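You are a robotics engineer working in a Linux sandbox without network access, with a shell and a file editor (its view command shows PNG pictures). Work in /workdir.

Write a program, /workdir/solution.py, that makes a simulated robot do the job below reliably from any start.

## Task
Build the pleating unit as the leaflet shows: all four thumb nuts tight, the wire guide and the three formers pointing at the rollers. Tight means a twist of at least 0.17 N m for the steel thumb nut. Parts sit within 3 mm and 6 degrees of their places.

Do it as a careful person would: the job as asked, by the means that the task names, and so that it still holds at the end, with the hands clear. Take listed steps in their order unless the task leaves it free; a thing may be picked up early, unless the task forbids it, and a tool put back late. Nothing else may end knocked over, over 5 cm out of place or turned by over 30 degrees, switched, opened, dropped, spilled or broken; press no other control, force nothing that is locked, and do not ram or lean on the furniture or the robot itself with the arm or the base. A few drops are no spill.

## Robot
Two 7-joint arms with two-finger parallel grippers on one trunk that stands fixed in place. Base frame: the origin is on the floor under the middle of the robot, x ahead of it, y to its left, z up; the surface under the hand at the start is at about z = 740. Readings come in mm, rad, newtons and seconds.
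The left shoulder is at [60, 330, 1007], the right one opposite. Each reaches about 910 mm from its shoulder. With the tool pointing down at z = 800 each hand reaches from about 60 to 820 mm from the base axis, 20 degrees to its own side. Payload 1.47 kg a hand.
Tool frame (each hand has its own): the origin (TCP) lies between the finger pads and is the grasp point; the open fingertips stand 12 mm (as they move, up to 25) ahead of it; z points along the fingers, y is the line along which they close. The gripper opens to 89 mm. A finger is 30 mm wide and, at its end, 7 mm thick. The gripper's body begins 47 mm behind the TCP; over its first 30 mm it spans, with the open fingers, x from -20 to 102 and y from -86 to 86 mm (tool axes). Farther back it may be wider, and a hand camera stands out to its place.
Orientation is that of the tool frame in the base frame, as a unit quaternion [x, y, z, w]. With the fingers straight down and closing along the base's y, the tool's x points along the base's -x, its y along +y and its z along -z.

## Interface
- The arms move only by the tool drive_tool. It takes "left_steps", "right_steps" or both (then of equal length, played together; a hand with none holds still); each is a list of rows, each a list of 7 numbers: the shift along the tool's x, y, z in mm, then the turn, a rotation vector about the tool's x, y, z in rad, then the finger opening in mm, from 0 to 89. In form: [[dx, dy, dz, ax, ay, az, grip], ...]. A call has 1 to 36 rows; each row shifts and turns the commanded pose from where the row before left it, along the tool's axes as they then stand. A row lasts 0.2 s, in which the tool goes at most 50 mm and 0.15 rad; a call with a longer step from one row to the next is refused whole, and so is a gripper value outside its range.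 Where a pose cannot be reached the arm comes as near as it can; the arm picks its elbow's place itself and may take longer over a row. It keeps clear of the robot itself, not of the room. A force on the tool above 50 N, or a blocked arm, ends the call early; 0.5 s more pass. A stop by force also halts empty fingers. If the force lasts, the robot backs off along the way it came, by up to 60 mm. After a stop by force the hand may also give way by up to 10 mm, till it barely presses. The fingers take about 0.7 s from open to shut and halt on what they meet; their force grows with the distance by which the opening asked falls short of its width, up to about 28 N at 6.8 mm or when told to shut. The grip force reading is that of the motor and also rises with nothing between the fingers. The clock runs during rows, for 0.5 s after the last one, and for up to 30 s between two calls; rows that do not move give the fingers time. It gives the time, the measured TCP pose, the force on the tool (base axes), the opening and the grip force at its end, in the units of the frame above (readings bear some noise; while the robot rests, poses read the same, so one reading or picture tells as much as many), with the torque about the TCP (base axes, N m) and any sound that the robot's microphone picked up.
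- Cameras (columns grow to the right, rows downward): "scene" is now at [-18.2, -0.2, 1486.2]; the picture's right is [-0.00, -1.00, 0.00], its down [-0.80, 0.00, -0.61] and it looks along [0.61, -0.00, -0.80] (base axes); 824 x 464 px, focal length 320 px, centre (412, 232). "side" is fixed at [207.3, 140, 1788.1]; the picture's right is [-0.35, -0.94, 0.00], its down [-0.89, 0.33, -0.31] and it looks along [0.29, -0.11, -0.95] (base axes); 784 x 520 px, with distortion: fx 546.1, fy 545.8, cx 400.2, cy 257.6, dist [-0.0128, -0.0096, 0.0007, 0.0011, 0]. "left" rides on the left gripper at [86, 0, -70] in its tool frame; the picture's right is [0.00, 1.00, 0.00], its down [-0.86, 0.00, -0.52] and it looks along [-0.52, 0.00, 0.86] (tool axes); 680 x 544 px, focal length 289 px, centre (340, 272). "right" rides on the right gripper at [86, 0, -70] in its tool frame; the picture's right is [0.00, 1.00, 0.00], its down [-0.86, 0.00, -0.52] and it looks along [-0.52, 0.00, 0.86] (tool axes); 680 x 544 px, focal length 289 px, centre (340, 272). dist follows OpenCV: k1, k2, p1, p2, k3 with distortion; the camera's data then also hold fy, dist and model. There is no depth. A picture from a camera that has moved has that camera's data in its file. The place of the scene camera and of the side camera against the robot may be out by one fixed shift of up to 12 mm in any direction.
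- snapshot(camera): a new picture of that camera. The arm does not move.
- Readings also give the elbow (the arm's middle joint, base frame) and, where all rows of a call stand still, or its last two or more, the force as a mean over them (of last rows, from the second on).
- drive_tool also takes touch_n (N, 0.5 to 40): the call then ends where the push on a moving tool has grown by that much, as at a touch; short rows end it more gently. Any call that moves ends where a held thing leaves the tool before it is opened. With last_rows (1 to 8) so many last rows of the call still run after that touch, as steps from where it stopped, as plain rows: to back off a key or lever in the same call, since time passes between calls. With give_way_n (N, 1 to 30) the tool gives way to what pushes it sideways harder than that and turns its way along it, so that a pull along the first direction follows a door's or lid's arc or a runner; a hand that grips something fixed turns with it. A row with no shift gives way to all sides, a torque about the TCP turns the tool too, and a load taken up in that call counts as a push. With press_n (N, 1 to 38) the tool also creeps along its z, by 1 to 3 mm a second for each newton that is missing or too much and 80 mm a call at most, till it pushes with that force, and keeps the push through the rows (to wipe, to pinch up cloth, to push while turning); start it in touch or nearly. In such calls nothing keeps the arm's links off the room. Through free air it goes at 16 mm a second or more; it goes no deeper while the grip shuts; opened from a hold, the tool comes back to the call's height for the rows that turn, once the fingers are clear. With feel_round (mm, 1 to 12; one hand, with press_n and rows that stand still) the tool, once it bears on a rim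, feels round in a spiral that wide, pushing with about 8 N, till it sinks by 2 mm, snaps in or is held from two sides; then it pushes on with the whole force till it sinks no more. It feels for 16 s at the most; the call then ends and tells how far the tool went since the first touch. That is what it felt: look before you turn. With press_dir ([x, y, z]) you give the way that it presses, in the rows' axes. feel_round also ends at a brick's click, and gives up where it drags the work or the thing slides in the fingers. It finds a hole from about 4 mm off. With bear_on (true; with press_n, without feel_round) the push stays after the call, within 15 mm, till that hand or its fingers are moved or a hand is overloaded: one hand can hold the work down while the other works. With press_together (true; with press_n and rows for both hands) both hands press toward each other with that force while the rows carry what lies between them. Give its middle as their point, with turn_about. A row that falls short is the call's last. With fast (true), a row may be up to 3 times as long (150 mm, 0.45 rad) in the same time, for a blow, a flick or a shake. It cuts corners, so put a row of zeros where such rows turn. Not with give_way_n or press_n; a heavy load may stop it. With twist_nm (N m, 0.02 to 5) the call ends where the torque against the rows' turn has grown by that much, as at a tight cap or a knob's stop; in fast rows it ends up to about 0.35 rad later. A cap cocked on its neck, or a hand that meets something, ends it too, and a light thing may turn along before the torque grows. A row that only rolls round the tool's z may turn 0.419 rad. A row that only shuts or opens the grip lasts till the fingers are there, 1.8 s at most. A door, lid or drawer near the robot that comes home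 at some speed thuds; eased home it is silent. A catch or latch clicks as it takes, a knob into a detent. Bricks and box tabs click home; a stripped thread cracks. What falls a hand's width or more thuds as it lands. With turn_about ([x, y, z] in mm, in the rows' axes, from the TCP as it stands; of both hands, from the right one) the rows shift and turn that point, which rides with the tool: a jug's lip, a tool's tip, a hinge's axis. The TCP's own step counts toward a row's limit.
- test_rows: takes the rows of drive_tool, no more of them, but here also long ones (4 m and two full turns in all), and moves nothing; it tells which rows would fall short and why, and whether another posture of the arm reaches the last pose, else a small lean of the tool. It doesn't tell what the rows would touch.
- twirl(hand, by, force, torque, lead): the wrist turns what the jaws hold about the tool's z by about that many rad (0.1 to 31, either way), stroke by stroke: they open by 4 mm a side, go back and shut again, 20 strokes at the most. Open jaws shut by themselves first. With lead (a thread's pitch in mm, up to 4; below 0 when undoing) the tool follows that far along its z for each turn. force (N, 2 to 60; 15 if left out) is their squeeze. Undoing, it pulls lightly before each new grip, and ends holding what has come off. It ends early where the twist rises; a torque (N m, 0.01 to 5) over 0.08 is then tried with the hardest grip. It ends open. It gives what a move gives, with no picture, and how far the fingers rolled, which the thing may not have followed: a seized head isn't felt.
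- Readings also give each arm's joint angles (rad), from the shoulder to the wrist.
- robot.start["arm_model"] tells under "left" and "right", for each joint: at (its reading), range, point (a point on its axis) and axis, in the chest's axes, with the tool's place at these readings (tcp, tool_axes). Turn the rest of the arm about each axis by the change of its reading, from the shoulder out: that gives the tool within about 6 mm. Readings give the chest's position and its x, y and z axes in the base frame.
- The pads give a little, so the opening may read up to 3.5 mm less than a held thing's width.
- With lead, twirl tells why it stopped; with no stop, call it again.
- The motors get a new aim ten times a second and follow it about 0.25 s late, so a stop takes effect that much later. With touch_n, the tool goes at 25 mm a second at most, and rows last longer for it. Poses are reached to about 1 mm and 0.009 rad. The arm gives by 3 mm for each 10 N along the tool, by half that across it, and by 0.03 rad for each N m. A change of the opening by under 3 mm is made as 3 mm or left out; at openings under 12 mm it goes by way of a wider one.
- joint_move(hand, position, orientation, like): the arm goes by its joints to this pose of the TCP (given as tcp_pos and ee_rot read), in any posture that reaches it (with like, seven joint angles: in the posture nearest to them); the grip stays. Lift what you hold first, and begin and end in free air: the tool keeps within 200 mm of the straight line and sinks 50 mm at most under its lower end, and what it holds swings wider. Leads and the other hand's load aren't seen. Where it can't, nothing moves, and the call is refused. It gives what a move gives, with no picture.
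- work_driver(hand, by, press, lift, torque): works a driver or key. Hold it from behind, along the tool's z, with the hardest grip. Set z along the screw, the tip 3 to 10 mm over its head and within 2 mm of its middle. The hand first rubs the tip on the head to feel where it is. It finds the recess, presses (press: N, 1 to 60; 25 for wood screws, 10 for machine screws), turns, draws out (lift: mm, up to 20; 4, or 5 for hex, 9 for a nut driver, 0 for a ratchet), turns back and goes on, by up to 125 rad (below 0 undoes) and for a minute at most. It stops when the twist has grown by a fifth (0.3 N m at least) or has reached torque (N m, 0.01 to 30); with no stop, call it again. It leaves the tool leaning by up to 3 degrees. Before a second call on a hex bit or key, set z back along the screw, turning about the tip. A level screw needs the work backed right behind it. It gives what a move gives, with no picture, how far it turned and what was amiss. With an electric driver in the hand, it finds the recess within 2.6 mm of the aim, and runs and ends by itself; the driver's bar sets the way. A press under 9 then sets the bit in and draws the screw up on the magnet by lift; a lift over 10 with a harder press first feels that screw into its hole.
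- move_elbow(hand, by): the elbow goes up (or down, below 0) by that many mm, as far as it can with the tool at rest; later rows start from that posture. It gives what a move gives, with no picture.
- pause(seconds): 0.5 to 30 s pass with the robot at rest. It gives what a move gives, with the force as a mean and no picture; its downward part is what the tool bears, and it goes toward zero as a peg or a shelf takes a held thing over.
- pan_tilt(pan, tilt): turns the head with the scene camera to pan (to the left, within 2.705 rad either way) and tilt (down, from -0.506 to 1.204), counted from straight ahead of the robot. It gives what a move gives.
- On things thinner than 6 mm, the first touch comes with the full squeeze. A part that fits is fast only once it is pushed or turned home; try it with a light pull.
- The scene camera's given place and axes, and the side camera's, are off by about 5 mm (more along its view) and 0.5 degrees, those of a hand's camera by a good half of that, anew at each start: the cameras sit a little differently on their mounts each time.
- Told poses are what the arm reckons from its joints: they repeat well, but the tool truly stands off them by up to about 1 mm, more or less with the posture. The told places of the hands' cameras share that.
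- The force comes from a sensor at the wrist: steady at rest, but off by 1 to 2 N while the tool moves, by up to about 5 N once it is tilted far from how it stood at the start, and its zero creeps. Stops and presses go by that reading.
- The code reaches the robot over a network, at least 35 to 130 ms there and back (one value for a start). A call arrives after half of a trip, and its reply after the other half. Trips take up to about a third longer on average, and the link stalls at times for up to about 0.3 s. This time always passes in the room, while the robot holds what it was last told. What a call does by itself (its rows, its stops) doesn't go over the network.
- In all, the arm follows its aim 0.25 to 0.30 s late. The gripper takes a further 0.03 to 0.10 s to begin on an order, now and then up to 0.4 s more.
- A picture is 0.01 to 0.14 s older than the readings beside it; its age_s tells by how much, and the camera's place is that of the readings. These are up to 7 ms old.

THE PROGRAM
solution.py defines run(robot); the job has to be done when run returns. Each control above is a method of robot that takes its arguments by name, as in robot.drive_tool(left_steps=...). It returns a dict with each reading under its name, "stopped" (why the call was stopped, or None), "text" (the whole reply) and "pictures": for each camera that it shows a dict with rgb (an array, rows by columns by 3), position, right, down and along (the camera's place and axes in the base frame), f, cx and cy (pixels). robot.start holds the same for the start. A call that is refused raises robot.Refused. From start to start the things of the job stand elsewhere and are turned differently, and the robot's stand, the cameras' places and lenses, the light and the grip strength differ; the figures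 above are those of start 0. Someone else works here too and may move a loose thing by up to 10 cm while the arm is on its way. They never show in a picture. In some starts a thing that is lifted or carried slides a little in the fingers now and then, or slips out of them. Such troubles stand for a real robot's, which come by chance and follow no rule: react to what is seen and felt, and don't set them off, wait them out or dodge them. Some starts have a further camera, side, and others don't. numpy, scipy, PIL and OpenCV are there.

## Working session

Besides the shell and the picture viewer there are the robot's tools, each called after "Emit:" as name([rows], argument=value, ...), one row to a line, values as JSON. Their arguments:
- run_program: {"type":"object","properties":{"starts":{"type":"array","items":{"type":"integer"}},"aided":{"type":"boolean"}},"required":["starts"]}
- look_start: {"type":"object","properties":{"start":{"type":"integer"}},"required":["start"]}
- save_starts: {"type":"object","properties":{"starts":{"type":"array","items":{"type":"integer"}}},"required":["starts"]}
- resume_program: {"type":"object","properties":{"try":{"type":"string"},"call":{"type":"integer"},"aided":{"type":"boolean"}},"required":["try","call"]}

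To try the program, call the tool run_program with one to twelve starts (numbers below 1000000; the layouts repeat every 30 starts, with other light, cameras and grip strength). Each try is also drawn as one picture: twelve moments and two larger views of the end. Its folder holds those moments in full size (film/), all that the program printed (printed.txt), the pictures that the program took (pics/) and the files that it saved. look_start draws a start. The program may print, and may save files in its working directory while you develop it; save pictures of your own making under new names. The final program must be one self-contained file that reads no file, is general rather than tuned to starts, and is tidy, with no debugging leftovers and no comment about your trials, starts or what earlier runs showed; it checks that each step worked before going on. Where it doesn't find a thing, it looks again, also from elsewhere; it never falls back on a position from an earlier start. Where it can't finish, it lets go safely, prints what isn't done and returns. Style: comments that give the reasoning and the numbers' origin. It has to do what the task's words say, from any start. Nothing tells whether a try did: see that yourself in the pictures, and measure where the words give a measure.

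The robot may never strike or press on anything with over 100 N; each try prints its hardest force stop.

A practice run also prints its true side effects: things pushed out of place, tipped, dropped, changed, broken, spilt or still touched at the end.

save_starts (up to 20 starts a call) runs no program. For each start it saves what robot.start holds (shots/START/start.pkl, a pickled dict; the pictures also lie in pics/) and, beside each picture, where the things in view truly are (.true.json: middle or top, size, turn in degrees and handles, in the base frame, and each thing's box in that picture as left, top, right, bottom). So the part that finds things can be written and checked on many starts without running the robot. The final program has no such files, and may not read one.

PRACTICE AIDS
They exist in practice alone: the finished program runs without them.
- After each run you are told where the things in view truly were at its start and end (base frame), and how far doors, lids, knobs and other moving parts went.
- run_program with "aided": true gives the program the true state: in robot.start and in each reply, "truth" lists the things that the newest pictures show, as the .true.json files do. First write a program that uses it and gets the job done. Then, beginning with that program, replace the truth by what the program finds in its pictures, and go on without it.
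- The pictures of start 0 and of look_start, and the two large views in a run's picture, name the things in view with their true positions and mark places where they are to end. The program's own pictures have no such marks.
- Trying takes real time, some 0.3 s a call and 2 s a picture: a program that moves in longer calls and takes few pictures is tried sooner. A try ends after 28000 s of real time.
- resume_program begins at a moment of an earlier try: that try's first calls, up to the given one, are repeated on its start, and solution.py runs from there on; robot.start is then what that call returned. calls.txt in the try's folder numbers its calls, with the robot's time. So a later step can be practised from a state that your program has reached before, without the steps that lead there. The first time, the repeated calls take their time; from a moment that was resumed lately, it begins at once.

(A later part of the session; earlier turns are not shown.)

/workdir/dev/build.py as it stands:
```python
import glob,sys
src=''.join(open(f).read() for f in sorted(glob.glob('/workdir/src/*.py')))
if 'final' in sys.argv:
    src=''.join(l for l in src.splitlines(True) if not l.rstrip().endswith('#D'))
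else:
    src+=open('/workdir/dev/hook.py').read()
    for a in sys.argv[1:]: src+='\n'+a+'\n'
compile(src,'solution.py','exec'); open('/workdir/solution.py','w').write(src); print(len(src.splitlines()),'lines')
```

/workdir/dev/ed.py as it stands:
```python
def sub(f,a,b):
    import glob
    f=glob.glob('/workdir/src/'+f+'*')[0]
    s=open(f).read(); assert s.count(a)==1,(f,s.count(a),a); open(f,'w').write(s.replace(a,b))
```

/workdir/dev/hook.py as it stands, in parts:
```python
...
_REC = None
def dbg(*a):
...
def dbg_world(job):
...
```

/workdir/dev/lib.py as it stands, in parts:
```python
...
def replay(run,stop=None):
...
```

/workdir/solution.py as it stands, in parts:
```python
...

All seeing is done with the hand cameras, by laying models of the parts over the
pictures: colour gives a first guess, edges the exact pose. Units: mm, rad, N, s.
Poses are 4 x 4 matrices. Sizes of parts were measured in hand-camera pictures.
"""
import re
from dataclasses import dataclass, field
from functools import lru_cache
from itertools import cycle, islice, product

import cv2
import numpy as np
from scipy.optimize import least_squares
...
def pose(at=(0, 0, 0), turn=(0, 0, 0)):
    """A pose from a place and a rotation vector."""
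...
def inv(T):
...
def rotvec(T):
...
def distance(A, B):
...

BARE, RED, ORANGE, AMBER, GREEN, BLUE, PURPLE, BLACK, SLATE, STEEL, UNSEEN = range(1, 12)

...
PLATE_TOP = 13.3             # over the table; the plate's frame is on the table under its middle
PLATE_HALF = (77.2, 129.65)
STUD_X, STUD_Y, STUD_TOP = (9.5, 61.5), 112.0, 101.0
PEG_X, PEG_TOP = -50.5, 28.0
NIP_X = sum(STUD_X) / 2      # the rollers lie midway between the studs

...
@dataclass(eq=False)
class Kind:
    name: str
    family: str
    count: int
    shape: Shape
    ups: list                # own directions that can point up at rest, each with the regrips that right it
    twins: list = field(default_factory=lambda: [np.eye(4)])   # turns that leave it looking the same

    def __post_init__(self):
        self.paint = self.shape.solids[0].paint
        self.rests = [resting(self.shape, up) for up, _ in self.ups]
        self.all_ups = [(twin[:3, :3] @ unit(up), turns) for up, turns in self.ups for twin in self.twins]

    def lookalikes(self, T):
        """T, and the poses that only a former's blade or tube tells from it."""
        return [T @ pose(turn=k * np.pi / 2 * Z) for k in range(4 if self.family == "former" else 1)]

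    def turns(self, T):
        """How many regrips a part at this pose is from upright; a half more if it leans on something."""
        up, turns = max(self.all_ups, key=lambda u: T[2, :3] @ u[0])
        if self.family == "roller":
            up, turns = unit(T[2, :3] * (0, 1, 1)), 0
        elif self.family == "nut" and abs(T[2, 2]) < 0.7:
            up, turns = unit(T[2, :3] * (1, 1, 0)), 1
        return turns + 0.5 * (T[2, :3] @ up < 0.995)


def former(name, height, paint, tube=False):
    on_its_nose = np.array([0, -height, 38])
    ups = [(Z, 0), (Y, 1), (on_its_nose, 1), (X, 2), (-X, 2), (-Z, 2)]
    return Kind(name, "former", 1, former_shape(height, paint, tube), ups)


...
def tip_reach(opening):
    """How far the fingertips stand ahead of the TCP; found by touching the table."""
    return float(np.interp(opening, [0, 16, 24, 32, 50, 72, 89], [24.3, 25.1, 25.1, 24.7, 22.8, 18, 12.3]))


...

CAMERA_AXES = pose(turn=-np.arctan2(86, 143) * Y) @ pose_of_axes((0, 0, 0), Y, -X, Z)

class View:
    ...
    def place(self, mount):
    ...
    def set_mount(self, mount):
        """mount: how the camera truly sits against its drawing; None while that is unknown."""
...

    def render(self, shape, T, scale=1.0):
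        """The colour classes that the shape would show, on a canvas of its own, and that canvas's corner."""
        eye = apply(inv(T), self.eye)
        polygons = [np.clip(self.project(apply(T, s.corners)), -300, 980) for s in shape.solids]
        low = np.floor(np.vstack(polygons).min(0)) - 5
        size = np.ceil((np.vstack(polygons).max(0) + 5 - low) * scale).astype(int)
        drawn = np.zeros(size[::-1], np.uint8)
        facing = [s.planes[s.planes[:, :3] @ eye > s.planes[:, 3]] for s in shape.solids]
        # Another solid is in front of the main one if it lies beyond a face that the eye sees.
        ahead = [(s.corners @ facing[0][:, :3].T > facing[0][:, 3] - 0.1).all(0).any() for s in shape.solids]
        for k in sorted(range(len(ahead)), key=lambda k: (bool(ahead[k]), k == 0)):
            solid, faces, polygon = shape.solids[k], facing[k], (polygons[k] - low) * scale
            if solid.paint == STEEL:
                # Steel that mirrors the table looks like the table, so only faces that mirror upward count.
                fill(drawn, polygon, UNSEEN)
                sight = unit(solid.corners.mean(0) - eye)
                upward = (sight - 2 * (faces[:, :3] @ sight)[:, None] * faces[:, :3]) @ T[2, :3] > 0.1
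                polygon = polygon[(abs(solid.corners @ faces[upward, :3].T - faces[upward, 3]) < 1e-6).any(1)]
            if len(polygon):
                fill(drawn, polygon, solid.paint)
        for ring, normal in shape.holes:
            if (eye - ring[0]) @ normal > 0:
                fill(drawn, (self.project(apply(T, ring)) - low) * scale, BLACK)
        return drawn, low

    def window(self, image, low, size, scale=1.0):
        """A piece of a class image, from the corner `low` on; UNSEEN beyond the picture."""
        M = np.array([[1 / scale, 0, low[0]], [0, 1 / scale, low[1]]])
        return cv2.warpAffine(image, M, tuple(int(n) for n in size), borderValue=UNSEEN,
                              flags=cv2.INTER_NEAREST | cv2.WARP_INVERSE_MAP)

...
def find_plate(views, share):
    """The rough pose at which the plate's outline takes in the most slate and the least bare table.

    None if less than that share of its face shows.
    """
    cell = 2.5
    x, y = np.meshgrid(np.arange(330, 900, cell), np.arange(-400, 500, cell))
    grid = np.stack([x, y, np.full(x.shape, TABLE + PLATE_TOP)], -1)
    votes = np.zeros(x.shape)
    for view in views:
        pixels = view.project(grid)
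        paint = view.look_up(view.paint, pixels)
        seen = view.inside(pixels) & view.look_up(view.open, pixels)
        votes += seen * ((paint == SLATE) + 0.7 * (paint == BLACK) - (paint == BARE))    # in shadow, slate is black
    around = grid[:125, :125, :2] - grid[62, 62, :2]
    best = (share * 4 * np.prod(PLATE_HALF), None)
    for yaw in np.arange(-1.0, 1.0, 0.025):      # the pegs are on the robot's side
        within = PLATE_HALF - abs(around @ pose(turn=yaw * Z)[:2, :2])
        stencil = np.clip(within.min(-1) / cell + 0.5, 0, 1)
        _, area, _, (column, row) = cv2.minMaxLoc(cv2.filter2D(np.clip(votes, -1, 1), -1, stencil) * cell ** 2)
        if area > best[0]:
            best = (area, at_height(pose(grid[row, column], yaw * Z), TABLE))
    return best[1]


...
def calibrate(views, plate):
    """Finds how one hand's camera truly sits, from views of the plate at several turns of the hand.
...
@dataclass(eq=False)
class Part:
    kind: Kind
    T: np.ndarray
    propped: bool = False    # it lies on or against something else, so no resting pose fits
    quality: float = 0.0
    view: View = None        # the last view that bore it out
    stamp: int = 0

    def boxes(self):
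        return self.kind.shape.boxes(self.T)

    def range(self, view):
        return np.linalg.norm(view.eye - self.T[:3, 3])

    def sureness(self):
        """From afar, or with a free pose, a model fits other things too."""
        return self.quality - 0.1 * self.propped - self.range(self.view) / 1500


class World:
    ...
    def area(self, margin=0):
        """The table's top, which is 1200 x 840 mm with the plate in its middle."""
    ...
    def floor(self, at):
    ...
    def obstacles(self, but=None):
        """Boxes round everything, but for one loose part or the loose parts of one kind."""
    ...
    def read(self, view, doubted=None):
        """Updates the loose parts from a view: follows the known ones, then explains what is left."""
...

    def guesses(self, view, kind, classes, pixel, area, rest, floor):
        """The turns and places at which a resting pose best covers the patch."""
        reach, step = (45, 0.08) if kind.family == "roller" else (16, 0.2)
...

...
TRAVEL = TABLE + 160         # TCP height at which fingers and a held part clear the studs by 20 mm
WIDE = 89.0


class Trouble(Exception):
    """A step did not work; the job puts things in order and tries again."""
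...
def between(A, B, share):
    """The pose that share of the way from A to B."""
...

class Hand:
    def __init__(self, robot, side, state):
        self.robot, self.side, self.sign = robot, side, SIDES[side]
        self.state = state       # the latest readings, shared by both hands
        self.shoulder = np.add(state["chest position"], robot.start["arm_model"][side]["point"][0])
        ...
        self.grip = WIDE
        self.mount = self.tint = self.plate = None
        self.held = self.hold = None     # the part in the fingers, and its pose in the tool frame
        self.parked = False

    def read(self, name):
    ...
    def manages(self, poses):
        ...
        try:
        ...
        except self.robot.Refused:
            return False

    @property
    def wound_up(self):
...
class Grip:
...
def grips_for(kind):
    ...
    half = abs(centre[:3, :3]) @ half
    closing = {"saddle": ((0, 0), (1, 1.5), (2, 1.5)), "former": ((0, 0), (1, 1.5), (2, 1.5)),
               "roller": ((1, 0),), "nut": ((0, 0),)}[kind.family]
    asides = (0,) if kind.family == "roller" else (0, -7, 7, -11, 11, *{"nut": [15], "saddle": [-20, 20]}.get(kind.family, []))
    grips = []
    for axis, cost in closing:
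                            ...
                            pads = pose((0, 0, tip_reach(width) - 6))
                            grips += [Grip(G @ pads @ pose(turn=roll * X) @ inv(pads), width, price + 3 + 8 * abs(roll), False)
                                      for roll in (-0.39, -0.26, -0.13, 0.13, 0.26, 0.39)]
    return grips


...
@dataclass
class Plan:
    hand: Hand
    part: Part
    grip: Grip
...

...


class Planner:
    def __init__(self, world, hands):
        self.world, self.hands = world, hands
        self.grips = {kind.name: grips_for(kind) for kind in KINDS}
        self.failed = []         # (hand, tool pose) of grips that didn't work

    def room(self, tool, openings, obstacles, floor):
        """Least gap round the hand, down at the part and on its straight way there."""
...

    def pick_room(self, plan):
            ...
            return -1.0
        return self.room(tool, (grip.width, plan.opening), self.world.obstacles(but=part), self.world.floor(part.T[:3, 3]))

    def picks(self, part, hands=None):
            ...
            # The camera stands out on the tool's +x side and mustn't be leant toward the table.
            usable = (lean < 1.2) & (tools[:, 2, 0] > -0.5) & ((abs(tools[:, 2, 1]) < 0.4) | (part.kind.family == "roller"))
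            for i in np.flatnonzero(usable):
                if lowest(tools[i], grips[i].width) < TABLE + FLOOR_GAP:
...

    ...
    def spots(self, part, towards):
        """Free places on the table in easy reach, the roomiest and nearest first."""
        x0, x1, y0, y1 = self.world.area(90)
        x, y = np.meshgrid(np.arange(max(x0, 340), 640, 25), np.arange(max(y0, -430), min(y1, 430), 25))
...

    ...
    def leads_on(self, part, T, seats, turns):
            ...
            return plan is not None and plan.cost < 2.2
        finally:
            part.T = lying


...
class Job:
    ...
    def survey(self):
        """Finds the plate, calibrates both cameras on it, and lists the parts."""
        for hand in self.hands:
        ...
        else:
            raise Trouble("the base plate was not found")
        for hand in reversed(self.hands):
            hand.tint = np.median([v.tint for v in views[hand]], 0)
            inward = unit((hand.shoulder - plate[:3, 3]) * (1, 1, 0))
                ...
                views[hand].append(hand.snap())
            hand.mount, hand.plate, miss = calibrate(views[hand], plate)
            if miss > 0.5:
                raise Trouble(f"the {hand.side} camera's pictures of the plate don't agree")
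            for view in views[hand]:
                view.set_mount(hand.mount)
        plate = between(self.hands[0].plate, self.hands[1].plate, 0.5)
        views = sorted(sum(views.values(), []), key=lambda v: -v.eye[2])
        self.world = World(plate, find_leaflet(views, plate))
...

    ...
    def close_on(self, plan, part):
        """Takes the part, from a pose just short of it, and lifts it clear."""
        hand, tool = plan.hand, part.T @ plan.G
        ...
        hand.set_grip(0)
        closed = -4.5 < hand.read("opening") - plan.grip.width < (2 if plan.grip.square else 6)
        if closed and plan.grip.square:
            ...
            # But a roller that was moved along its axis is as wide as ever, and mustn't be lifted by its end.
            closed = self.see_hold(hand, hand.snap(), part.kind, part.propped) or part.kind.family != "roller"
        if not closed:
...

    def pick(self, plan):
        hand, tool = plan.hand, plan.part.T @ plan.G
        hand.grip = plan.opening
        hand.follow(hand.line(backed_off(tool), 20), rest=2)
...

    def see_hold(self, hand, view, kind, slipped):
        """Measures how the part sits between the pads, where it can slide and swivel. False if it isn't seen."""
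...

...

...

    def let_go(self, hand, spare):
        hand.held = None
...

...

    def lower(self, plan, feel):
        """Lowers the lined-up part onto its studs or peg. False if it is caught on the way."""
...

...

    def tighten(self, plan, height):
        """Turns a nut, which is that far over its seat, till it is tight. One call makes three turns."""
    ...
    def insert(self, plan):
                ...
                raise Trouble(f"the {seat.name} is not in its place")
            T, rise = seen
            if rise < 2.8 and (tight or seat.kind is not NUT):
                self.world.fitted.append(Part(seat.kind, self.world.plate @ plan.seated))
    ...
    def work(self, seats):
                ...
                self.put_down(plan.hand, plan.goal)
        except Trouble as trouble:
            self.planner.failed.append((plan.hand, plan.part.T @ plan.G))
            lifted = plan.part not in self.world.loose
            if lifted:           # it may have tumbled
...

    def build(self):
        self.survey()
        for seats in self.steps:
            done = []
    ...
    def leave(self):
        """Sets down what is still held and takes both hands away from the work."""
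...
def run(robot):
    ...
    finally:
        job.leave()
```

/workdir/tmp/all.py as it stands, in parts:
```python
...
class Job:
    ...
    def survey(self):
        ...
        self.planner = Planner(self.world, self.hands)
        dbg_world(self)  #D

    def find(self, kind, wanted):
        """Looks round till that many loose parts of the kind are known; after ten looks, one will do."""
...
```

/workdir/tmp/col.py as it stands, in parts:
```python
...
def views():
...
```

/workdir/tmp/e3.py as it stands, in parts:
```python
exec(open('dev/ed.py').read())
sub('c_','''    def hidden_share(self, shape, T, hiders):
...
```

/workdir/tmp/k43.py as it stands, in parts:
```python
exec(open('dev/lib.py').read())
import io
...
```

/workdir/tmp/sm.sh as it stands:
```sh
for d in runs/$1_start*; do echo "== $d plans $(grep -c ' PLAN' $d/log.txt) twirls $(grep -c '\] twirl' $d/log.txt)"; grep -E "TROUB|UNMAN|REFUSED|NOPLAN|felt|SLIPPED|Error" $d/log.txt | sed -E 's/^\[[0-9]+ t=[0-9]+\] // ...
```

```bash
cd /workdir && python - <<'E'
exec(open('dev/ed.py').read())
# --- head
sub('a_','''All seeing is done with the hand cameras, by laying models of the parts over the
pictures: colour gives a first guess, edges the exact pose. Units: mm, rad, N, s.
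Poses are 4 x 4 matrices. Sizes of parts were measured in hand-camera pictures.
"""''','''All seeing is done with the hand cameras, by laying models of the parts over the
pictures: colour gives a first guess, edges the exact pose. A hole clears its stud by
only half a millimetre, so the cameras are first calibrated on the base plate, and each
part is lined up in one picture that shows both it and the plate. It is lowered by
touch and looked at in its seat before the next one is fetched. A part that has been
moved or has fallen is searched for, and turned upright by setting it down and
gripping it anew.

Units: mm, rad, N, s. Poses are 4 x 4 matrices. Sizes and colours of the things were
measured in hand-camera pictures; figures of the robot come from its description.
"""''')
# --- shapes
sub('b_','''BARE, RED, ORANGE,''','''# Colour classes of a pixel: BARE is the table, SLATE the base plate, UNSEEN tells nothing.
BARE, RED, ORANGE,''')
sub('b_','''PLATE_HALF = (77.2, 129.65)
STUD_X, STUD_Y, STUD_TOP = (9.5, 61.5), 112.0, 101.0
PEG_X, PEG_TOP = -50.5, 28.0
''','''PLATE_HALF = (77.2, 129.65)
STUD_X, STUD_Y, STUD_TOP = (9.5, 61.5), 112.0, 101.0     # four M8 studs, a pair at each end
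PEG_X, PEG_TOP = -50.5, 28.0                             # a row of four square pegs, 44 mm apart
''')
sub('b_','''class Kind:
    name: str''','''class Kind:
    """A sort of part: its shape, how many there are, and how it can lie."""
    name: str''')
sub('b_','''def former(name, height, paint, tube=False):
    on_its_nose = np.array([0, -height, 38])
''','''def former(name, height, paint, tube=False):
    on_its_nose = np.array([0, -height, 38])     # the blade's tip stands out by 38 mm
''')
sub('b_','''    """How far the fingertips stand ahead of the TCP; found by touching the table."""''','''    """How far the fingertips stand ahead of the TCP: 12 to 25 mm, as measured against the table."""''')
# --- view
sub('c_','''CAMERA_AXES = pose(''','''# A hand camera's right, down and line of sight in the tool frame; it looks along [-0.52, 0, 0.86].
CAMERA_AXES = pose(''')
sub('c_','''    def render(self, shape, T, scale=1.0):''','''    def render(self, shape, T, scale=1.0):''')
sub('c_','''    def window(self, image, low''','''    @staticmethod
    def window(image, low''')
# --- world
sub('d_','''    cell = 2.5
    x, y = np.meshgrid(np.arange(330, 900, cell), np.arange(-400, 500, cell))
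''','''    cell = 2.5
    x, y = np.meshgrid(np.arange(330, 900, cell), np.arange(-400, 500, cell))    # where both arms can work
''')
sub('d_','''class Part:
    kind: Kind''','''class Part:
    """One sighting of a part."""
    kind: Kind''')
sub('d_','''    def guesses(self, view, kind,''','''    @staticmethod
    def guesses(view, kind,''')
# --- hand
sub('e_','''WIDE = 89.0
''','''WIDE = 89.0                  # the gripper's full opening
''')
sub('e_','''class Hand:
    def''','''class Hand:
    """One arm with its gripper and camera."""

    def''')
sub('e_','''        self.mount = self.tint = self.plate = None
''','''        self.mount = self.tint = None    # its camera's true seat and colour cast
        self.plate = None                # the plate's pose as this arm reckons it
''')
# --- plan
sub('f_','''    asides = (0,) if kind.family == "roller" else (0, -7, 7, -11, 11, *{"nut": [15], "saddle": [-20, 20]}.get(kind.family, []))
''','''    near = (0, -7, 7, -11, 11)
    asides = {"roller": (0,), "former": near, "nut": (*near, 15), "saddle": (*near, -20, 20)}[kind.family]
''')
sub('f_','''    closing = {"saddle"''','''    # Costs only rank the grips: 0 for the plain one from above, more for each thing that makes it less sure.
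    closing = {"saddle"''')
sub('f_','''                            grips += [Grip(G @ pads @ pose(turn=roll * X) @ inv(pads), width, price + 3 + 8 * abs(roll), False)
                                      for roll in (-0.39, -0.26, -0.13, 0.13, 0.26, 0.39)]
''','''                            for roll in (-0.39, -0.26, -0.13, 0.13, 0.26, 0.39):
                                rolled = G @ pads @ pose(turn=roll * X) @ inv(pads)
                                grips.append(Grip(rolled, width, price + 3 + 8 * abs(roll), False))
''')
sub('f_','''        return self.room(tool, (grip.width, plan.opening), self.world.obstacles(but=part), self.world.floor(part.T[:3, 3]))
''','''        floor = self.world.floor(part.T[:3, 3])
        return self.room(tool, (grip.width, plan.opening), self.world.obstacles(but=part), floor)
''')
sub('f_','''            usable = (lean < 1.2) & (tools[:, 2, 0] > -0.5) & ((abs(tools[:, 2, 1]) < 0.4) | (part.kind.family == "roller"))
''','''            level = (abs(tools[:, 2, 1]) < 0.4) | (part.kind.family == "roller")
            usable = (lean < 1.2) & (tools[:, 2, 0] > -0.5) & level
''')
sub('f_','''class Plan:
    hand: Hand''','''class Plan:
    """One move of one part."""
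    hand: Hand''')
sub('f_','''class Planner:
    def''','''class Planner:
    """Chooses hand, grip and place, such that the arm reaches and the hand touches nothing else."""

    def''')
sub('f_','''    def room(self, tool,''','''    @staticmethod
    def room(tool,''')
sub('f_','''        x0, x1, y0, y1 = self.world.area(90)''','''        x0, _, y0, y1 = self.world.area(90)''')
# --- job
sub('g_','''        """Finds the plate, calibrates both cameras on it, and lists the parts."""''','''        """Finds the plate, calibrates both cameras on it, and lists the parts. False if that fails."""''')
sub('g_','''        else:
            raise Trouble("the base plate was not found")
        for hand in reversed''','''        else:
            return False
        for hand in reversed''')
sub('g_','''            hand.mount, hand.plate, miss = calibrate(views[hand], plate)
            dbg("calibrated", hand.side, hand.mount[:3, 3], rotvec(hand.mount) * 1e3,''','''            mount, hand.plate, miss = calibrate(views[hand], plate)
            dbg("calibrated", hand.side, mount[:3, 3], rotvec(mount) * 1e3,''')
sub('g_','''            if miss > 0.5:
                raise Trouble(f"the {hand.side} camera's pictures of the plate don't agree")
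            for view in views[hand]:
                view.set_mount(hand.mount)
        plate = between(self.hands[0].plate, self.hands[1].plate, 0.5)
''','''            if miss > 0.5:       # blur and grain leave 0.2 px at most, so the plate was moved meanwhile
                return False
            hand.mount = mount
            for view in views[hand]:
                view.set_mount(mount)
        left, right = (hand.plate for hand in self.hands)
        if distance(left, right) > 5:    # each arm is off by only 1 mm or so
            return False
        plate = between(left, right, 0.5)
''')
sub('g_','''        dbg_world(self)  #D
''','''        dbg_world(self)  #D
        return True
''')
sub('g_','''        self.survey()
        if STOP''','''        if not any(self.survey() for _ in range(3)):
            raise Trouble("the base plate was not found")
        if STOP''')
sub('g_','''"""Takes the part, from a pose just short of it, and lifts it clear."""''','''"""Grips the part, from a pose just short of it, and checks width and picture."""''')
sub('g_','''        closed = -4.5 <''','''        # The pads give, so the opening may read up to 3.5 mm less than the part's width.
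        closed = -4.5 <''')
sub('g_','''    def pick(self, plan):
''','''    def pick(self, plan):
        """Goes down along the fingers, grips the part and lifts it clear."""
''')
for n,a in (('see_hold','hand, view'),('let_go','hand, spare'),('lower','plan, feel'),('tighten','plan, height')):
    sub('g_',f'    def {n}(self, {a}',f'    @staticmethod\n    def {n}({a}')
sub('g_','''            if rise < 2.8 and''','''            if rise < 2.8 and''')
sub('g_','''            T, rise = seen
''','''            T, rise = seen       # the task allows 3 mm
''')
sub('g_','''    def build(self):
''','''    def build(self):
        """Works through the leaflet's steps; a step is done when all its parts are seen in place."""
''')
sub('g_','''    except Trouble as trouble:
        missing = [seat.name for seats in job.steps for seat in seats]
''','''    except Exception as trouble:     # whatever stops the job, it is reported and the hands let go
        dbg(traceback.format_exc())  #D
        missing = [seat.name for seats in job.steps for seat in seats]
''')
sub('g_','''    finally:
        job.leave()
''','''    job.leave()
''')
E
grep -n "M8\|hole clears\|circle(4" src/*.py | cut -c1-160; python dev/build.py final; awk 'length>120{print FILENAME":"FNR": "length}' solution.py; python dev/build.py; export OMP_NUM_THREADS=1 OPENBLAS_NUM_THREADS=1; cat > tmp/k44.py <<'E'
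exec(open('dev/lib.py').read())
dbg_view=dbg_fit=lambda *a,**k:None
replay(sys.argv[1]); print('END',_REC.n,len(_REC.rec))
E
printf '%s\n' 52 58 | xargs -P2 -I{} sh -c 'python tmp/k44.py 021_start{} 2>&1 | tail -n 2'
```

```text
src/a_head.py:7:pictures: colour gives a first guess, edges the exact pose. A hole clears its stud by
src/b_shapes.py:78:STUD_X, STUD_Y, STUD_TOP = (9.5, 61.5), 112.0, 101.0     # four M8 studs, a pair at each end
src/b_shapes.py:101:            shape.hole(circle(4.5, 0, y, 20), side * height / 2, side * Z)
src/b_shapes.py:118:        shape.hole(circle(4.15, sides=20), side * 7, side * Z)
src/g_job.py:3:THREAD_PITCH = 1.25          # M8
2062 lines
2165 lines
[723 t=1891] seat orange wire guide [-0.6  -0.    1.38] 1.5 0.85
END 723 725
[760 t=1897] seat orange wire guide [-0.36  0.32  0.74] 0.99 0.79
END 760 763
```

```bash
cd /workdir && python dev/build.py "SKIP_TWIRL=True" "DEV_DROP=0.3"
```

```text
2169 lines
```

Emit:
run_program(starts=[92,95,100,104,106,117], aided=true)

```text
start 92: the program ran to its end; ended at 1216 s after 777 calls; force stops 0; side effects: none; picture: runs/022_start92/film.png
truly, at the start (base frame, mm): gold saddle middle [354.0, 83.0, 751.0], turned -94.0 degrees; gold saddle middle [435.0, 90.0, 751.0], turned 151.0 degrees; bare metal roller middle [606.0, 302.0, 764.0], turned -99.0 degrees; black saddle middle [778.0, 329.0, 756.0], turned 153.0 degrees; black saddle middle [507.0, -489.0, 756.0], turned -52.0 degrees; red rubber roller middle [673.0, 291.0, 764.0], turned -99.0 degrees; blue saddle middle [441.0, 336.0, 748.0], turned 39.0 degrees; blue saddle middle [435.0, -203.0, 748.0], turned -50.0 degrees; orange wire guide middle [810.0, -302.0, 761.0], turned -49.0 degrees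; yellow pleat former middle [766.0, -1.0, 758.0], turned 29.0 degrees; green pleat former middle [625.0, -359.0, 756.0], turned 110.0 degrees; purple pleat former middle [749.0, -166.0, 755.0], turned -177.0 degrees; steel thumb nut middle [519.0, -205.0, 747.0], turned -59.0 degrees; steel thumb nut middle [664.0, -214.0, 747.0], turned 129.0 degrees; steel thumb nut middle [675.0, -288.0, 747.0], turned 52.0 degrees; steel thumb nut middle [498.0, -323.0, 747.0], turned 1.0 degrees
truly, at the end (base frame, mm): gold saddle middle [637.0, 112.0, 765.0], turned -90.0 degrees; gold saddle middle [637.0, -112.0, 765.0], turned 90.0 degrees; bare metal roller middle [637.0, 1.0, 775.0], turned 90.0 degrees; black saddle middle [637.0, 112.0, 792.0], turned 90.0 degrees; black saddle middle [638.0, -113.0, 792.0], turned -90.0 degrees; red rubber roller middle [637.0, 0.0, 808.0], turned 90.0 degrees; blue saddle middle [637.0, 113.0, 816.0], turned 90.0 degrees; blue saddle middle [638.0, -112.0, 816.0], turned -90.0 degrees; orange wire guide middle [570.0, 66.0, 775.0], turned -90.0 degrees; yellow pleat former middle [571.0, 22.0, 772.0], turned -90.0 degrees; green pleat former middle [570.0, -22.0, 770.0], turned -90.0 degrees; purple pleat former middle [571.0, -66.0, 769.0], turned -90.0 degrees; steel thumb nut middle [663.0, 112.0, 839.0], turned -102.0 degrees; steel thumb nut middle [664.0, -112.0, 839.0], turned 115.0 degrees; steel thumb nut middle [612.0, -112.0, 839.0], turned 46.0 degrees; steel thumb nut middle [611.0, 112.0, 839.0], turned 3.0 degrees

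start 95: the program ran to its end; ended at 1344 s after 842 calls; force stops 0; side effects: pleat nut1 is still touched; picture: runs/022_start95/film.png
truly, at the start (base frame, mm): gold saddle middle [328.0, 335.0, 751.0], turned 46.0 degrees; gold saddle middle [587.0, -415.0, 751.0], turned 10.0 degrees; bare metal roller middle [649.0, 397.0, 764.0], turned -86.0 degrees; black saddle middle [573.0, 383.0, 756.0], turned 142.0 degrees; black saddle middle [444.0, 131.0, 756.0], turned 50.0 degrees; red rubber roller middle [716.0, 401.0, 764.0], turned -86.0 degrees; blue saddle middle [762.0, 174.0, 748.0], turned -165.0 degrees; blue saddle middle [509.0, -181.0, 748.0], turned 23.0 degrees; orange wire guide middle [903.0, -183.0, 761.0], turned -114.0 degrees; yellow pleat former middle [744.0, 91.0, 758.0], turned 73.0 degrees; green pleat former middle [725.0, -362.0, 756.0], turned 113.0 degrees; purple pleat former middle [735.0, -20.0, 755.0], turned -151.0 degrees; steel thumb nut middle [561.0, -93.0, 747.0], turned -174.0 degrees; steel thumb nut middle [657.0, -90.0, 747.0], turned -63.0 degrees; steel thumb nut middle [696.0, -139.0, 747.0], turned 159.0 degrees; steel thumb nut middle [613.0, -241.0, 747.0], turned -49.0 degrees
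truly, at the end (base frame, mm): gold saddle middle [638.0, 211.0, 765.0], turned 90.0 degrees; bare metal roller middle [638.0, 99.0, 775.0], turned 90.0 degrees; black saddle middle [637.0, -13.0, 792.0], turned 90.0 degrees; black saddle middle [639.0, 211.0, 792.0], turned 90.0 degrees; red rubber roller middle [638.0, 100.0, 808.0], turned 90.0 degrees; blue saddle middle [637.0, -13.0, 816.0], turned -90.0 degrees; blue saddle middle [639.0, 212.0, 816.0], turned 90.0 degrees; orange wire guide middle [903.0, -183.0, 761.0], turned -114.0 degrees; yellow pleat former middle [780.0, 101.0, 758.0], turned 66.0 degrees; green pleat former middle [725.0, -362.0, 756.0], turned 113.0 degrees; purple pleat former middle [374.0, 44.0, 755.0], turned -30.0 degrees; steel thumb nut middle [612.0, -12.0, 839.0], turned 161.0 degrees; steel thumb nut middle [170.0, 110.0, 746.0], turned 180.0 degrees; steel thumb nut middle [612.0, 212.0, 839.0], turned -78.0 degrees; steel thumb nut middle [664.0, -12.0, 839.0], turned -60.0 degrees; roller rest middle [683.0, 399.0, 747.0], turned -86.0 degrees
Not finished: no thumb nut is to be seen. Not fitted: far left thumb nut, purple former, green former, yellow former, orange wire guide.

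start 100: the program ran to its end; ended at 1744 s after 1027 calls; force stops 0; side effects: pleat nut0 on the floor; picture: runs/022_start100/film.png
truly, at the start (base frame, mm): gold saddle middle [418.0, 25.0, 751.0], turned 34.0 degrees; gold saddle middle [519.0, -163.0, 751.0], turned -11.0 degrees; bare metal roller middle [481.0, 392.0, 756.0], turned -52.0 degrees; black saddle middle [365.0, 184.0, 756.0], turned -125.0 degrees; black saddle middle [438.0, -94.0, 756.0], turned -118.0 degrees; red rubber roller middle [687.0, 439.0, 764.0], turned -83.0 degrees; blue saddle middle [732.0, 262.0, 748.0], turned -33.0 degrees; blue saddle middle [391.0, -322.0, 748.0], turned 137.0 degrees; orange wire guide middle [694.0, -234.0, 761.0], turned -103.0 degrees; yellow pleat former middle [758.0, -5.0, 758.0], turned 159.0 degrees; green pleat former middle [780.0, -276.0, 756.0], turned -127.0 degrees; purple pleat former middle [735.0, -161.0, 755.0], turned 95.0 degrees; steel thumb nut middle [552.0, -81.0, 747.0], turned -70.0 degrees; steel thumb nut middle [615.0, -133.0, 747.0], turned 150.0 degrees; steel thumb nut middle [587.0, -247.0, 747.0], turned -74.0 degrees; steel thumb nut middle [641.0, -303.0, 747.0], turned -123.0 degrees
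truly, at the end (base frame, mm): gold saddle middle [638.0, 213.0, 765.0], turned 90.0 degrees; gold saddle middle [638.0, -11.0, 765.0], turned 91.0 degrees; bare metal roller middle [638.0, 101.0, 775.0], turned -90.0 degrees; black saddle middle [638.0, -11.0, 792.0], turned 89.0 degrees; black saddle middle [638.0, 212.0, 792.0], turned -90.0 degrees; red rubber roller middle [638.0, 102.0, 808.0], turned 90.0 degrees; blue saddle middle [638.0, 213.0, 816.0], turned -90.0 degrees; blue saddle middle [638.0, -12.0, 816.0], turned 90.0 degrees; orange wire guide middle [694.0, -234.0, 761.0], turned -103.0 degrees; yellow pleat former middle [355.0, 60.0, 758.0], turned 150.0 degrees; green pleat former middle [780.0, -276.0, 756.0], turned -127.0 degrees; purple pleat former middle [735.0, -161.0, 755.0], turned 95.0 degrees; steel thumb nut middle [585.0, -655.0, 7.0], turned -179.0 degrees; steel thumb nut middle [693.0, 18.0, 752.0], turned -52.0 degrees; steel thumb nut middle [664.0, -12.0, 839.0], turned -86.0 degrees; steel thumb nut middle [612.0, -12.0, 839.0], turned -126.0 degrees
Not finished: the near left thumb nut could not be fitted. Not fitted: near left thumb nut, far left thumb nut, purple former, green former, yellow former, orange wire guide.

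start 104: the program ran to its end; ended at 1588 s after 1008 calls; force stops 0; side effects: none; picture: runs/022_start104/film.png
truly, at the start (base frame, mm): gold saddle middle [475.0, 306.0, 751.0], turned -42.0 degrees; gold saddle middle [750.0, -460.0, 751.0], turned -110.0 degrees; bare metal roller middle [667.0, 287.0, 764.0], turned -84.0 degrees; black saddle middle [565.0, 239.0, 756.0], turned -151.0 degrees; black saddle middle [802.0, -382.0, 756.0], turned 71.0 degrees; red rubber roller middle [735.0, 294.0, 764.0], turned -84.0 degrees; blue saddle middle [574.0, 320.0, 748.0], turned 51.0 degrees; blue saddle middle [489.0, -163.0, 748.0], turned -170.0 degrees; orange wire guide middle [613.0, -335.0, 761.0], turned -73.0 degrees; yellow pleat former middle [776.0, -176.0, 758.0], turned -53.0 degrees; green pleat former middle [879.0, -183.0, 756.0], turned 34.0 degrees; purple pleat former middle [683.0, -173.0, 755.0], turned -78.0 degrees; steel thumb nut middle [537.0, -81.0, 747.0], turned 69.0 degrees; steel thumb nut middle [543.0, -151.0, 747.0], turned -100.0 degrees; steel thumb nut middle [584.0, -284.0, 747.0], turned -85.0 degrees; steel thumb nut middle [625.0, -261.0, 747.0], turned -86.0 degrees
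truly, at the end (base frame, mm): gold saddle middle [687.0, 112.0, 765.0], turned -90.0 degrees; gold saddle middle [688.0, -112.0, 765.0], turned -90.0 degrees; bare metal roller middle [688.0, 0.0, 775.0], turned -90.0 degrees; black saddle middle [687.0, 112.0, 792.0], turned -90.0 degrees; black saddle middle [688.0, -112.0, 792.0], turned -89.0 degrees; red rubber roller middle [687.0, 1.0, 808.0], turned -90.0 degrees; blue saddle middle [688.0, -112.0, 816.0], turned 91.0 degrees; blue saddle middle [687.0, 111.0, 816.0], turned -90.0 degrees; orange wire guide middle [621.0, 65.0, 775.0], turned -90.0 degrees; yellow pleat former middle [621.0, 22.0, 772.0], turned -90.0 degrees; green pleat former middle [620.0, -23.0, 770.0], turned -90.0 degrees; purple pleat former middle [620.0, -67.0, 769.0], turned -90.0 degrees; steel thumb nut middle [662.0, -112.0, 839.0], turned 43.0 degrees; steel thumb nut middle [661.0, 112.0, 839.0], turned -50.0 degrees; steel thumb nut middle [713.0, 112.0, 839.0], turned -45.0 degrees; steel thumb nut middle [714.0, -112.0, 839.0], turned -101.0 degrees

start 106: the program ran to its end; ended at 2838 s after 1735 calls; force stops 0; side effects: none; picture: runs/022_start106/film.png
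truly, at the start (base frame, mm): gold saddle middle [511.0, 119.0, 751.0], turned 133.0 degrees; gold saddle middle [411.0, -92.0, 751.0], turned -134.0 degrees; bare metal roller middle [674.0, 381.0, 764.0], turned -93.0 degrees; black saddle middle [505.0, 390.0, 756.0], turned 8.0 degrees; black saddle middle [782.0, -393.0, 756.0], turned -162.0 degrees; red rubber roller middle [742.0, 378.0, 764.0], turned -93.0 degrees; blue saddle middle [819.0, 331.0, 748.0], turned -126.0 degrees; blue saddle middle [787.0, -46.0, 748.0], turned -8.0 degrees; orange wire guide middle [643.0, -199.0, 761.0], turned -51.0 degrees; yellow pleat former middle [617.0, -135.0, 758.0], turned -78.0 degrees; green pleat former middle [816.0, -294.0, 756.0], turned 4.0 degrees; purple pleat former middle [753.0, -216.0, 755.0], turned -87.0 degrees; steel thumb nut middle [424.0, -25.0, 747.0], turned -168.0 degrees; steel thumb nut middle [508.0, -116.0, 747.0], turned 137.0 degrees; steel thumb nut middle [566.0, -259.0, 747.0], turned -70.0 degrees; steel thumb nut middle [567.0, -349.0, 747.0], turned -61.0 degrees
truly, at the end (base frame, mm): gold saddle middle [688.0, -62.0, 765.0], turned 90.0 degrees; gold saddle middle [688.0, 163.0, 765.0], turned -90.0 degrees; bare metal roller middle [688.0, 50.0, 775.0], turned 90.0 degrees; black saddle middle [688.0, 162.0, 792.0], turned -90.0 degrees; black saddle middle [688.0, -62.0, 792.0], turned -90.0 degrees; red rubber roller middle [688.0, 51.0, 808.0], turned 90.0 degrees; blue saddle middle [688.0, 162.0, 816.0], turned -90.0 degrees; blue saddle middle [688.0, -63.0, 816.0], turned -90.0 degrees; orange wire guide middle [643.0, -199.0, 761.0], turned -51.0 degrees; yellow pleat former middle [428.0, 62.0, 749.0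], turned -30.0 degrees; green pleat former middle [816.0, -294.0, 756.0], turned 4.0 degrees; purple pleat former middle [753.0, -216.0, 755.0], turned -87.0 degrees; steel thumb nut middle [662.0, 162.0, 839.0], turned -124.0 degrees; steel thumb nut middle [714.0, -62.0, 839.0], turned -27.0 degrees; steel thumb nut middle [662.0, -62.0, 839.0], turned -77.0 degrees; steel thumb nut middle [823.0, -91.0, 752.0], turned -175.0 degrees
Not finished: the far left thumb nut could not be fitted. Not fitted: far left thumb nut, purple former, green former, yellow former, orange wire guide.

start 117: the program ran to its end; ended at 1336 s after 822 calls; force stops 0; side effects: none; picture: runs/022_start117/film.png
truly, at the start (base frame, mm): gold saddle middle [780.0, 4.0, 751.0], turned -22.0 degrees; gold saddle middle [409.0, -220.0, 751.0], turned -55.0 degrees; bare metal roller middle [676.0, 386.0, 764.0], turned -121.0 degrees; black saddle middle [514.0, 16.0, 756.0], turned 49.0 degrees; black saddle middle [668.0, -424.0, 756.0], turned 73.0 degrees; red rubber roller middle [846.0, 402.0, 756.0], turned 88.0 degrees; blue saddle middle [501.0, 281.0, 748.0], turned -136.0 degrees; blue saddle middle [525.0, -344.0, 748.0], turned 80.0 degrees; orange wire guide middle [740.0, -308.0, 761.0], turned 11.0 degrees; yellow pleat former middle [677.0, -134.0, 758.0], turned 94.0 degrees; green pleat former middle [746.0, -370.0, 756.0], turned 92.0 degrees; purple pleat former middle [783.0, -92.0, 755.0], turned -111.0 degrees; steel thumb nut middle [564.0, -162.0, 747.0], turned -88.0 degrees; steel thumb nut middle [662.0, -217.0, 747.0], turned 19.0 degrees; steel thumb nut middle [583.0, -210.0, 747.0], turned 176.0 degrees; steel thumb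 nut middle [520.0, -259.0, 747.0], turned 41.0 degrees
truly, at the end (base frame, mm): gold saddle middle [687.0, 162.0, 765.0], turned -90.0 degrees; gold saddle middle [688.0, -62.0, 765.0], turned -90.0 degrees; bare metal roller middle [688.0, 50.0, 775.0], turned 90.0 degrees; black saddle middle [687.0, 162.0, 792.0], turned 90.0 degrees; black saddle middle [688.0, -62.0, 792.0], turned -90.0 degrees; red rubber roller middle [688.0, 50.0, 808.0], turned -90.0 degrees; blue saddle middle [687.0, 162.0, 816.0], turned -90.0 degrees; blue saddle middle [688.0, -62.0, 816.0], turned 90.0 degrees; orange wire guide middle [621.0, 117.0, 775.0], turned -90.0 degrees; yellow pleat former middle [621.0, 73.0, 772.0], turned -90.0 degrees; green pleat former middle [621.0, 28.0, 770.0], turned -90.0 degrees; purple pleat former middle [620.0, -15.0, 769.0], turned -90.0 degrees; steel thumb nut middle [661.0, -62.0, 839.0], turned -108.0 degrees; steel thumb nut middle [661.0, 162.0, 839.0], turned 74.0 degrees; steel thumb nut middle [713.0, -62.0, 839.0], turned 166.0 degrees; steel thumb nut middle [713.0, 162.0, 839.0], turned -105.0 degrees
```

```bash
cd /workdir; bash tmp/sm.sh 022; for s in 95 100; do echo "=== $s"; awk '/PLAN thumb/{f=1} f' runs/022_start$s/log.txt | grep -E "PLAN|TROUB|DEVDROP|UNMAN|seat|STOP" | cut -c1-200 | awk 'NR<=34'; done
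```

```text
== runs/022_start100 plans 38 twirls 0
     49 NOPLAN 
      6 TROUBLE dev drop
      2 TROUBLE the black saddle slipped out of the fingers
      1 TROUBLE the red roller slipped out of the fingers
      1 TROUBLE the fingers did not close properly on the thumb nut
      1 TROUBLE the blue saddle slipped out of the fingers
== runs/022_start104 plans 41 twirls 0
     10 TROUBLE dev drop
      1 REFUSED joint_move it found no way there; nothing moved
== runs/022_start106 plans 39 twirls 0
     42 NOPLAN 
      5 TROUBLE dev drop
== runs/022_start117 plans 32 twirls 0
      4 TROUBLE dev drop
      1 TROUBLE the right hand was stopped on its way: stopped in row # (right hand): the arm was blocked (forearm on something outside); th
== runs/022_start92 plans 33 twirls 0
      6 TROUBLE dev drop
== runs/022_start95 plans 30 twirls 0
      6 NOPLAN 
      3 TROUBLE dev drop
      1 TROUBLE the thumb nut slipped out of the fingers
=== 95
[386 t=681] PLAN thumb nut [560. -93. 747.] turns 0.0 q 0.9 right w 24.0 open 42.0 lean 0.0 G [ 0.   0.  21.1] cost 0.37 -> near right thumb nut drop 0
[409 t=713] seat near right thumb nut [0.24 0.12 8.6 ] 8.65 0.93 | est-true [ 0.83 -0.32  0.4 ] yaw 161.0 tilt 0
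[409 t=713] PLAN thumb nut [ 614. -241.  747.] turns 0.0 q 0.94 right w 24.0 open 42.0 lean 0.0 G [ 0.   0.  21.1] cost 0.38 -> far right thumb nut drop 0
[434 t=747] seat far right thumb nut [-0.01  0.14  7.74] 7.77 0.92 | est-true [ 0.09 -0.61 -0.46] yaw -60.0 tilt 0
[434 t=747] PLAN thumb nut [ 697. -139.  747.] turns 0.0 q 0.85 right w 24.0 open 42.0 lean 0.0 G [ 0.   0.  21.1] cost 0.39 -> [465. 127. 768.] drop 0
[444 t=760] STOP drive_tool stopped in row 5 (right hand): the held thing left the tool; the commanded pose is now the measured one
[444 t=760] TROUBLE the thumb nut slipped out of the fingers
[450 t=768] PLAN thumb nut [657. -91. 747.] turns 0.0 q 0.84 right w 24.0 open 35.0 lean 0.0 G [ 0.   0.  21.1] cost 0.42 -> [465. 127. 768.] drop 0
[471 t=796] PLAN thumb nut [465. 127. 747.] turns 0.0 q 0.97 left w 24.0 open 42.0 lean 0.0 G [ 0.   0.  21.1] cost 0.38 -> near left thumb nut drop 0
[485 t=816] DEVDROP [555.9 178.9 905.5] []
[485 t=816] TROUBLE dev drop
[531 t=884] PLAN thumb nut [540. -43. 747.] turns 2.0 q 0.72 right w 24.0 open 35.0 lean 67.5 G [  0.   -12.75 -19.52] cost 6.56 -> [440. 107. 771.] drop 5.98
[534 t=888] PLAN thumb nut [540. -47. 747.] turns 0.0 q 0.73 right w 24.0 open 35.0 lean 0.0 G [ 0.   7.  21.1] cost 0.88 -> [435. 122. 768.] drop 0
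[537 t=896] PLAN thumb nut [752. -41. 752.] turns 1.0 q 0.63 right w 24.0 open 42.0 lean 7.5 G [  0.   -18.59   4.45] cost 1.76 -> [438. 123. 771.] drop 0
[540 t=903] PLAN thumb nut [476.  16. 752.] turns 1.0 q 0.67 left w 24.0 open 42.0 lean 0.0 G [  0.  -16.1   2. ] cost 0.76 -> [440. 125. 768.] drop 0
[583 t=962] PLAN thumb nut [540. -42. 747.] turns 2.0 q 0.83 right w 24.0 open 31.0 lean 67.5 G [  0.   -12.75 -19.52] cost 8.57 -> [440. 107. 771.] drop 5.98
[607 t=1002] PLAN thumb nut [443. 128. 752.] turns 1.0 q 0.65 left w 24.0 open 42.0 lean 0.0 G [  0.  -16.1   2. ] cost 0.75 -> [465. 129. 768.] drop 0
[613 t=1017] PLAN thumb nut [441. 127. 752.] turns 1.0 q 0.88 left w 24.0 open 42.0 lean 67.5 G [  0.   -15.16  20.31] cost 5.19 -> [478. 119. 771.] drop 3.42
[636 t=1055] PLAN thumb nut [466. 126. 747.] turns 0.0 q 0.9 left w 24.0 open 42.0 lean 0.0 G [ 0.   0.  21.1] cost 0.44 -> near left thumb nut drop 0
[657 t=1080] seat near left thumb nut [0.49 0.17 8.25] 8.3 0.94 | est-true [-0.14 -0.53  0.05] yaw -78.0 tilt 0
[657 t=1080] PLAN thumb nut [776. 214. 752.] turns 1.0 q 0.75 left w 24.0 open 42.0 lean 7.5 G [  0.   -18.59  -0.45] cost 1.49 -> [465. 127. 771.] drop 0
    plan = self.work(seats)
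    plan = self.choose(seats)
    parts = self.find(kind, len(seats))
=== 100
[385 t=637] PLAN thumb nut [ 642. -300.  747.] turns 0.0 q 0.8 right w 24.0 open 42.0 lean 0.0 G [ 0.   0.  21.1] cost 0.37 -> near right thumb nut drop 0
[411 t=676] seat near right thumb nut [ 0.19 -0.08  8.52] 8.57 0.96 | est-true [1.15 0.19 0.32] yaw -126.0 tilt 0
[411 t=676] PLAN thumb nut [552. -81. 747.] turns 0.0 q 0.92 left w 24.0 open 42.0 lean 0.0 G [ 0.   0.  21.1] cost 0.38 -> near left thumb nut drop 0
[425 t=698] DEVDROP [572.4  16.1 904.2] [([611.0, -60.0, 747.0], -60.0, 0), ([615.0, -133.0, 747.0], 150.0, 0), ([587.0, -247.0, 747.0], -74.0, 0), ([612.0, -12.0, 839.0], -126.0, 0)]
[425 t=698] TROUBLE dev drop
[431 t=705] PLAN thumb nut [ 616. -133.  747.] turns 0.0 q 0.91 right w 24.0 open 42.0 lean 0.0 G [ 0.   0.  21.1] cost 0.38 -> far right thumb nut drop 0
[445 t=725] DEVDROP [660.9 -19.8 904.8] [([611.0, -60.0, 747.0], -60.0, 0), ([693.0, 18.0, 752.0], -52.0, 90), ([587.0, -247.0, 747.0], -74.0, 0), ([612.0, -12.0, 839.0], -126.0, 0)]
[445 t=725] TROUBLE dev drop
[451 t=733] PLAN thumb nut [ 589. -247.  747.] turns 0.0 q 0.91 right w 24.0 open 42.0 lean 0.0 G [ 0.   0.  21.1] cost 0.39 -> far right thumb nut drop 0
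[460 t=747] TROUBLE the fingers did not close properly on the thumb nut
[463 t=750] PLAN thumb nut [ 602. -155.  747.] turns 0.0 q 0.93 right w 24.0 open 42.0 lean 0.0 G [ 0.   0.  21.1] cost 0.38 -> far right thumb nut drop 0
[488 t=780] seat far right thumb nut [ 0.08 -0.11  8.13] 8.2 0.99 | est-true [ 0.84 -0.1  -0.07] yaw -86.0 tilt 0
[488 t=780] PLAN thumb nut [612. -60. 747.] turns 0.0 q 0.94 left w 24.0 open 42.0 lean 0.0 G [ 0.   0.  21.1] cost 0.52 -> near left thumb nut drop 0
[502 t=802] DEVDROP [611.8 -23.5 904.6] [([516.0, -132.0, 752.0], 38.0, 90), ([693.0, 18.0, 752.0], -52.0, 90), ([664.0, -12.0, 839.0], -86.0, 0), ([612.0, -12.0, 839.0], -126.0, 0)]
[502 t=802] TROUBLE dev drop
[519 t=820] PLAN thumb nut [ 393. -229.  752.] turns 1.0 q 0.81 right w 24.0 open 42.0 lean 0.0 G [  0.  -16.1   2. ] cost 0.88 -> [465. 130. 768.] drop 0
[540 t=856] PLAN thumb nut [466. 129. 752.] turns 1.0 q 0.85 left w 24.0 open 42.0 lean 67.5 G [  0.   -15.16  20.31] cost 5.19 -> [478. 120. 771.] drop 3.42
[563 t=895] PLAN thumb nut [465. 127. 747.] turns 0.0 q 0.95 left w 24.0 open 42.0 lean 0.0 G [ 0.   0.  21.1] cost 0.38 -> near left thumb nut drop 0
[575 t=909] DEVDROP [533.5 167.4 905. ] [([550.0, -164.0, 752.0], 107.0, 90), ([693.0, 18.0, 752.0], -52.0, 90), ([664.0, -12.0, 839.0], -86.0, 0), ([612.0, -12.0, 839.0], -126.0, 0)]
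[575 t=909] TROUBLE dev drop
[594 t=935] NOPLAN [(array([693.,  18., 752.]), np.float64(1.0), False, np.float64(0.9184285308326229)), (array([661., 477., 754.]), np.float64(1.5), True, np.float64(0.9028536733454766))]
[610 t=972] PLAN thumb nut [706. 495. 752.] turns 1.5 q 0.75 left w 24.0 open 31.0 lean 2.63 G [  0.   -19.44  -1.86] cost 1.89 -> [465. 126. 771.] drop 0
[655 t=1036] NOPLAN [(array([693.,  18., 752.]), np.float64(1.0), False, np.float64(0.9184285308326229))]
[693 t=1089] NOPLAN [(array([692.,  19., 752.]), np.float64(1.0), False, np.float64(0.7022222222222222)), (array([660., 477., 753.]), np.float64(1.5), True, np.float64(0.8501385467980296))]
[693 t=1089] PLAN yellow former [765.  13. 740.] turns 0.0 q 0.81 right w 23.6 open 41.6 lean 22.5 G [ 0.   10.46 42.24] cost 1.61 -> [360.  68. 782.] drop 0
[716 t=1129] NOPLAN [(array([692.,  19., 752.]), np.float64(1.0), False, np.float64(0.7022222222222222)), (array([660., 477., 753.]), np.float64(1.5), True, np.float64(0.8501385467980296))]
[721 t=1142] NOPLAN [(array([693.,  17., 752.]), np.float64(1.0), False, np.float64(0.8574457259158752)), (array([660., 477., 753.]), np.float64(1.5), True, np.float64(0.8501385467980296))]
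[724 t=1150] PLAN thumb nut [709. 494. 752.] turns 1.0 q 0.8 left w 24.0 open 35.0 lean 0.0 G [  0.  -16.1  13. ] cost 1.69 -> [465. 115. 768.] drop 0
[730 t=1161] NOPLAN [(array([693.,  17., 752.]), np.float64(1.0), False, np.float64(0.8574457259158752)), (array([713., 497., 752.]), np.float64(1.0), False, np.float64(0.7594232475067126))]
[733 t=1168] NOPLAN [(array([693.,  18., 752.]), np.float64(1.0), False, np.float64(0.804981884057971)), (array([713., 497., 752.]), np.float64(1.0), False, np.float64(0.7594232475067126))]
[736 t=1178] NOPLAN [(array([693.,  18., 752.]), np.float64(1.0), False, np.float64(0.804981884057971)), (array([658., 474., 752.]), np.float64(1.0), False, np.float64(0.6397726911623178))]
[739 t=1184] NOPLAN [(array([694.,  17., 752.]), np.float64(1.0), False, np.float64(0.7976973684210527)), (array([658., 474., 752.]), np.float64(1.0), False, np.float64(0.6397726911623178))]
[742 t=1190] NOPLAN [(array([694.,  17., 752.]), np.float64(1.0), False, np.float64(0.7976973684210527)), (array([666., 477., 756.]), np.float64(1.5), True, np.float64(0.893090109223301))]
[745 t=1197] NOPLAN [(array([693.,  18., 752.]), np.float64(1.0), False, np.float64(0.8719040247678018)), (array([666., 477., 756.]), np.float64(1.5), True, np.float64(0.893090109223301))]
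```

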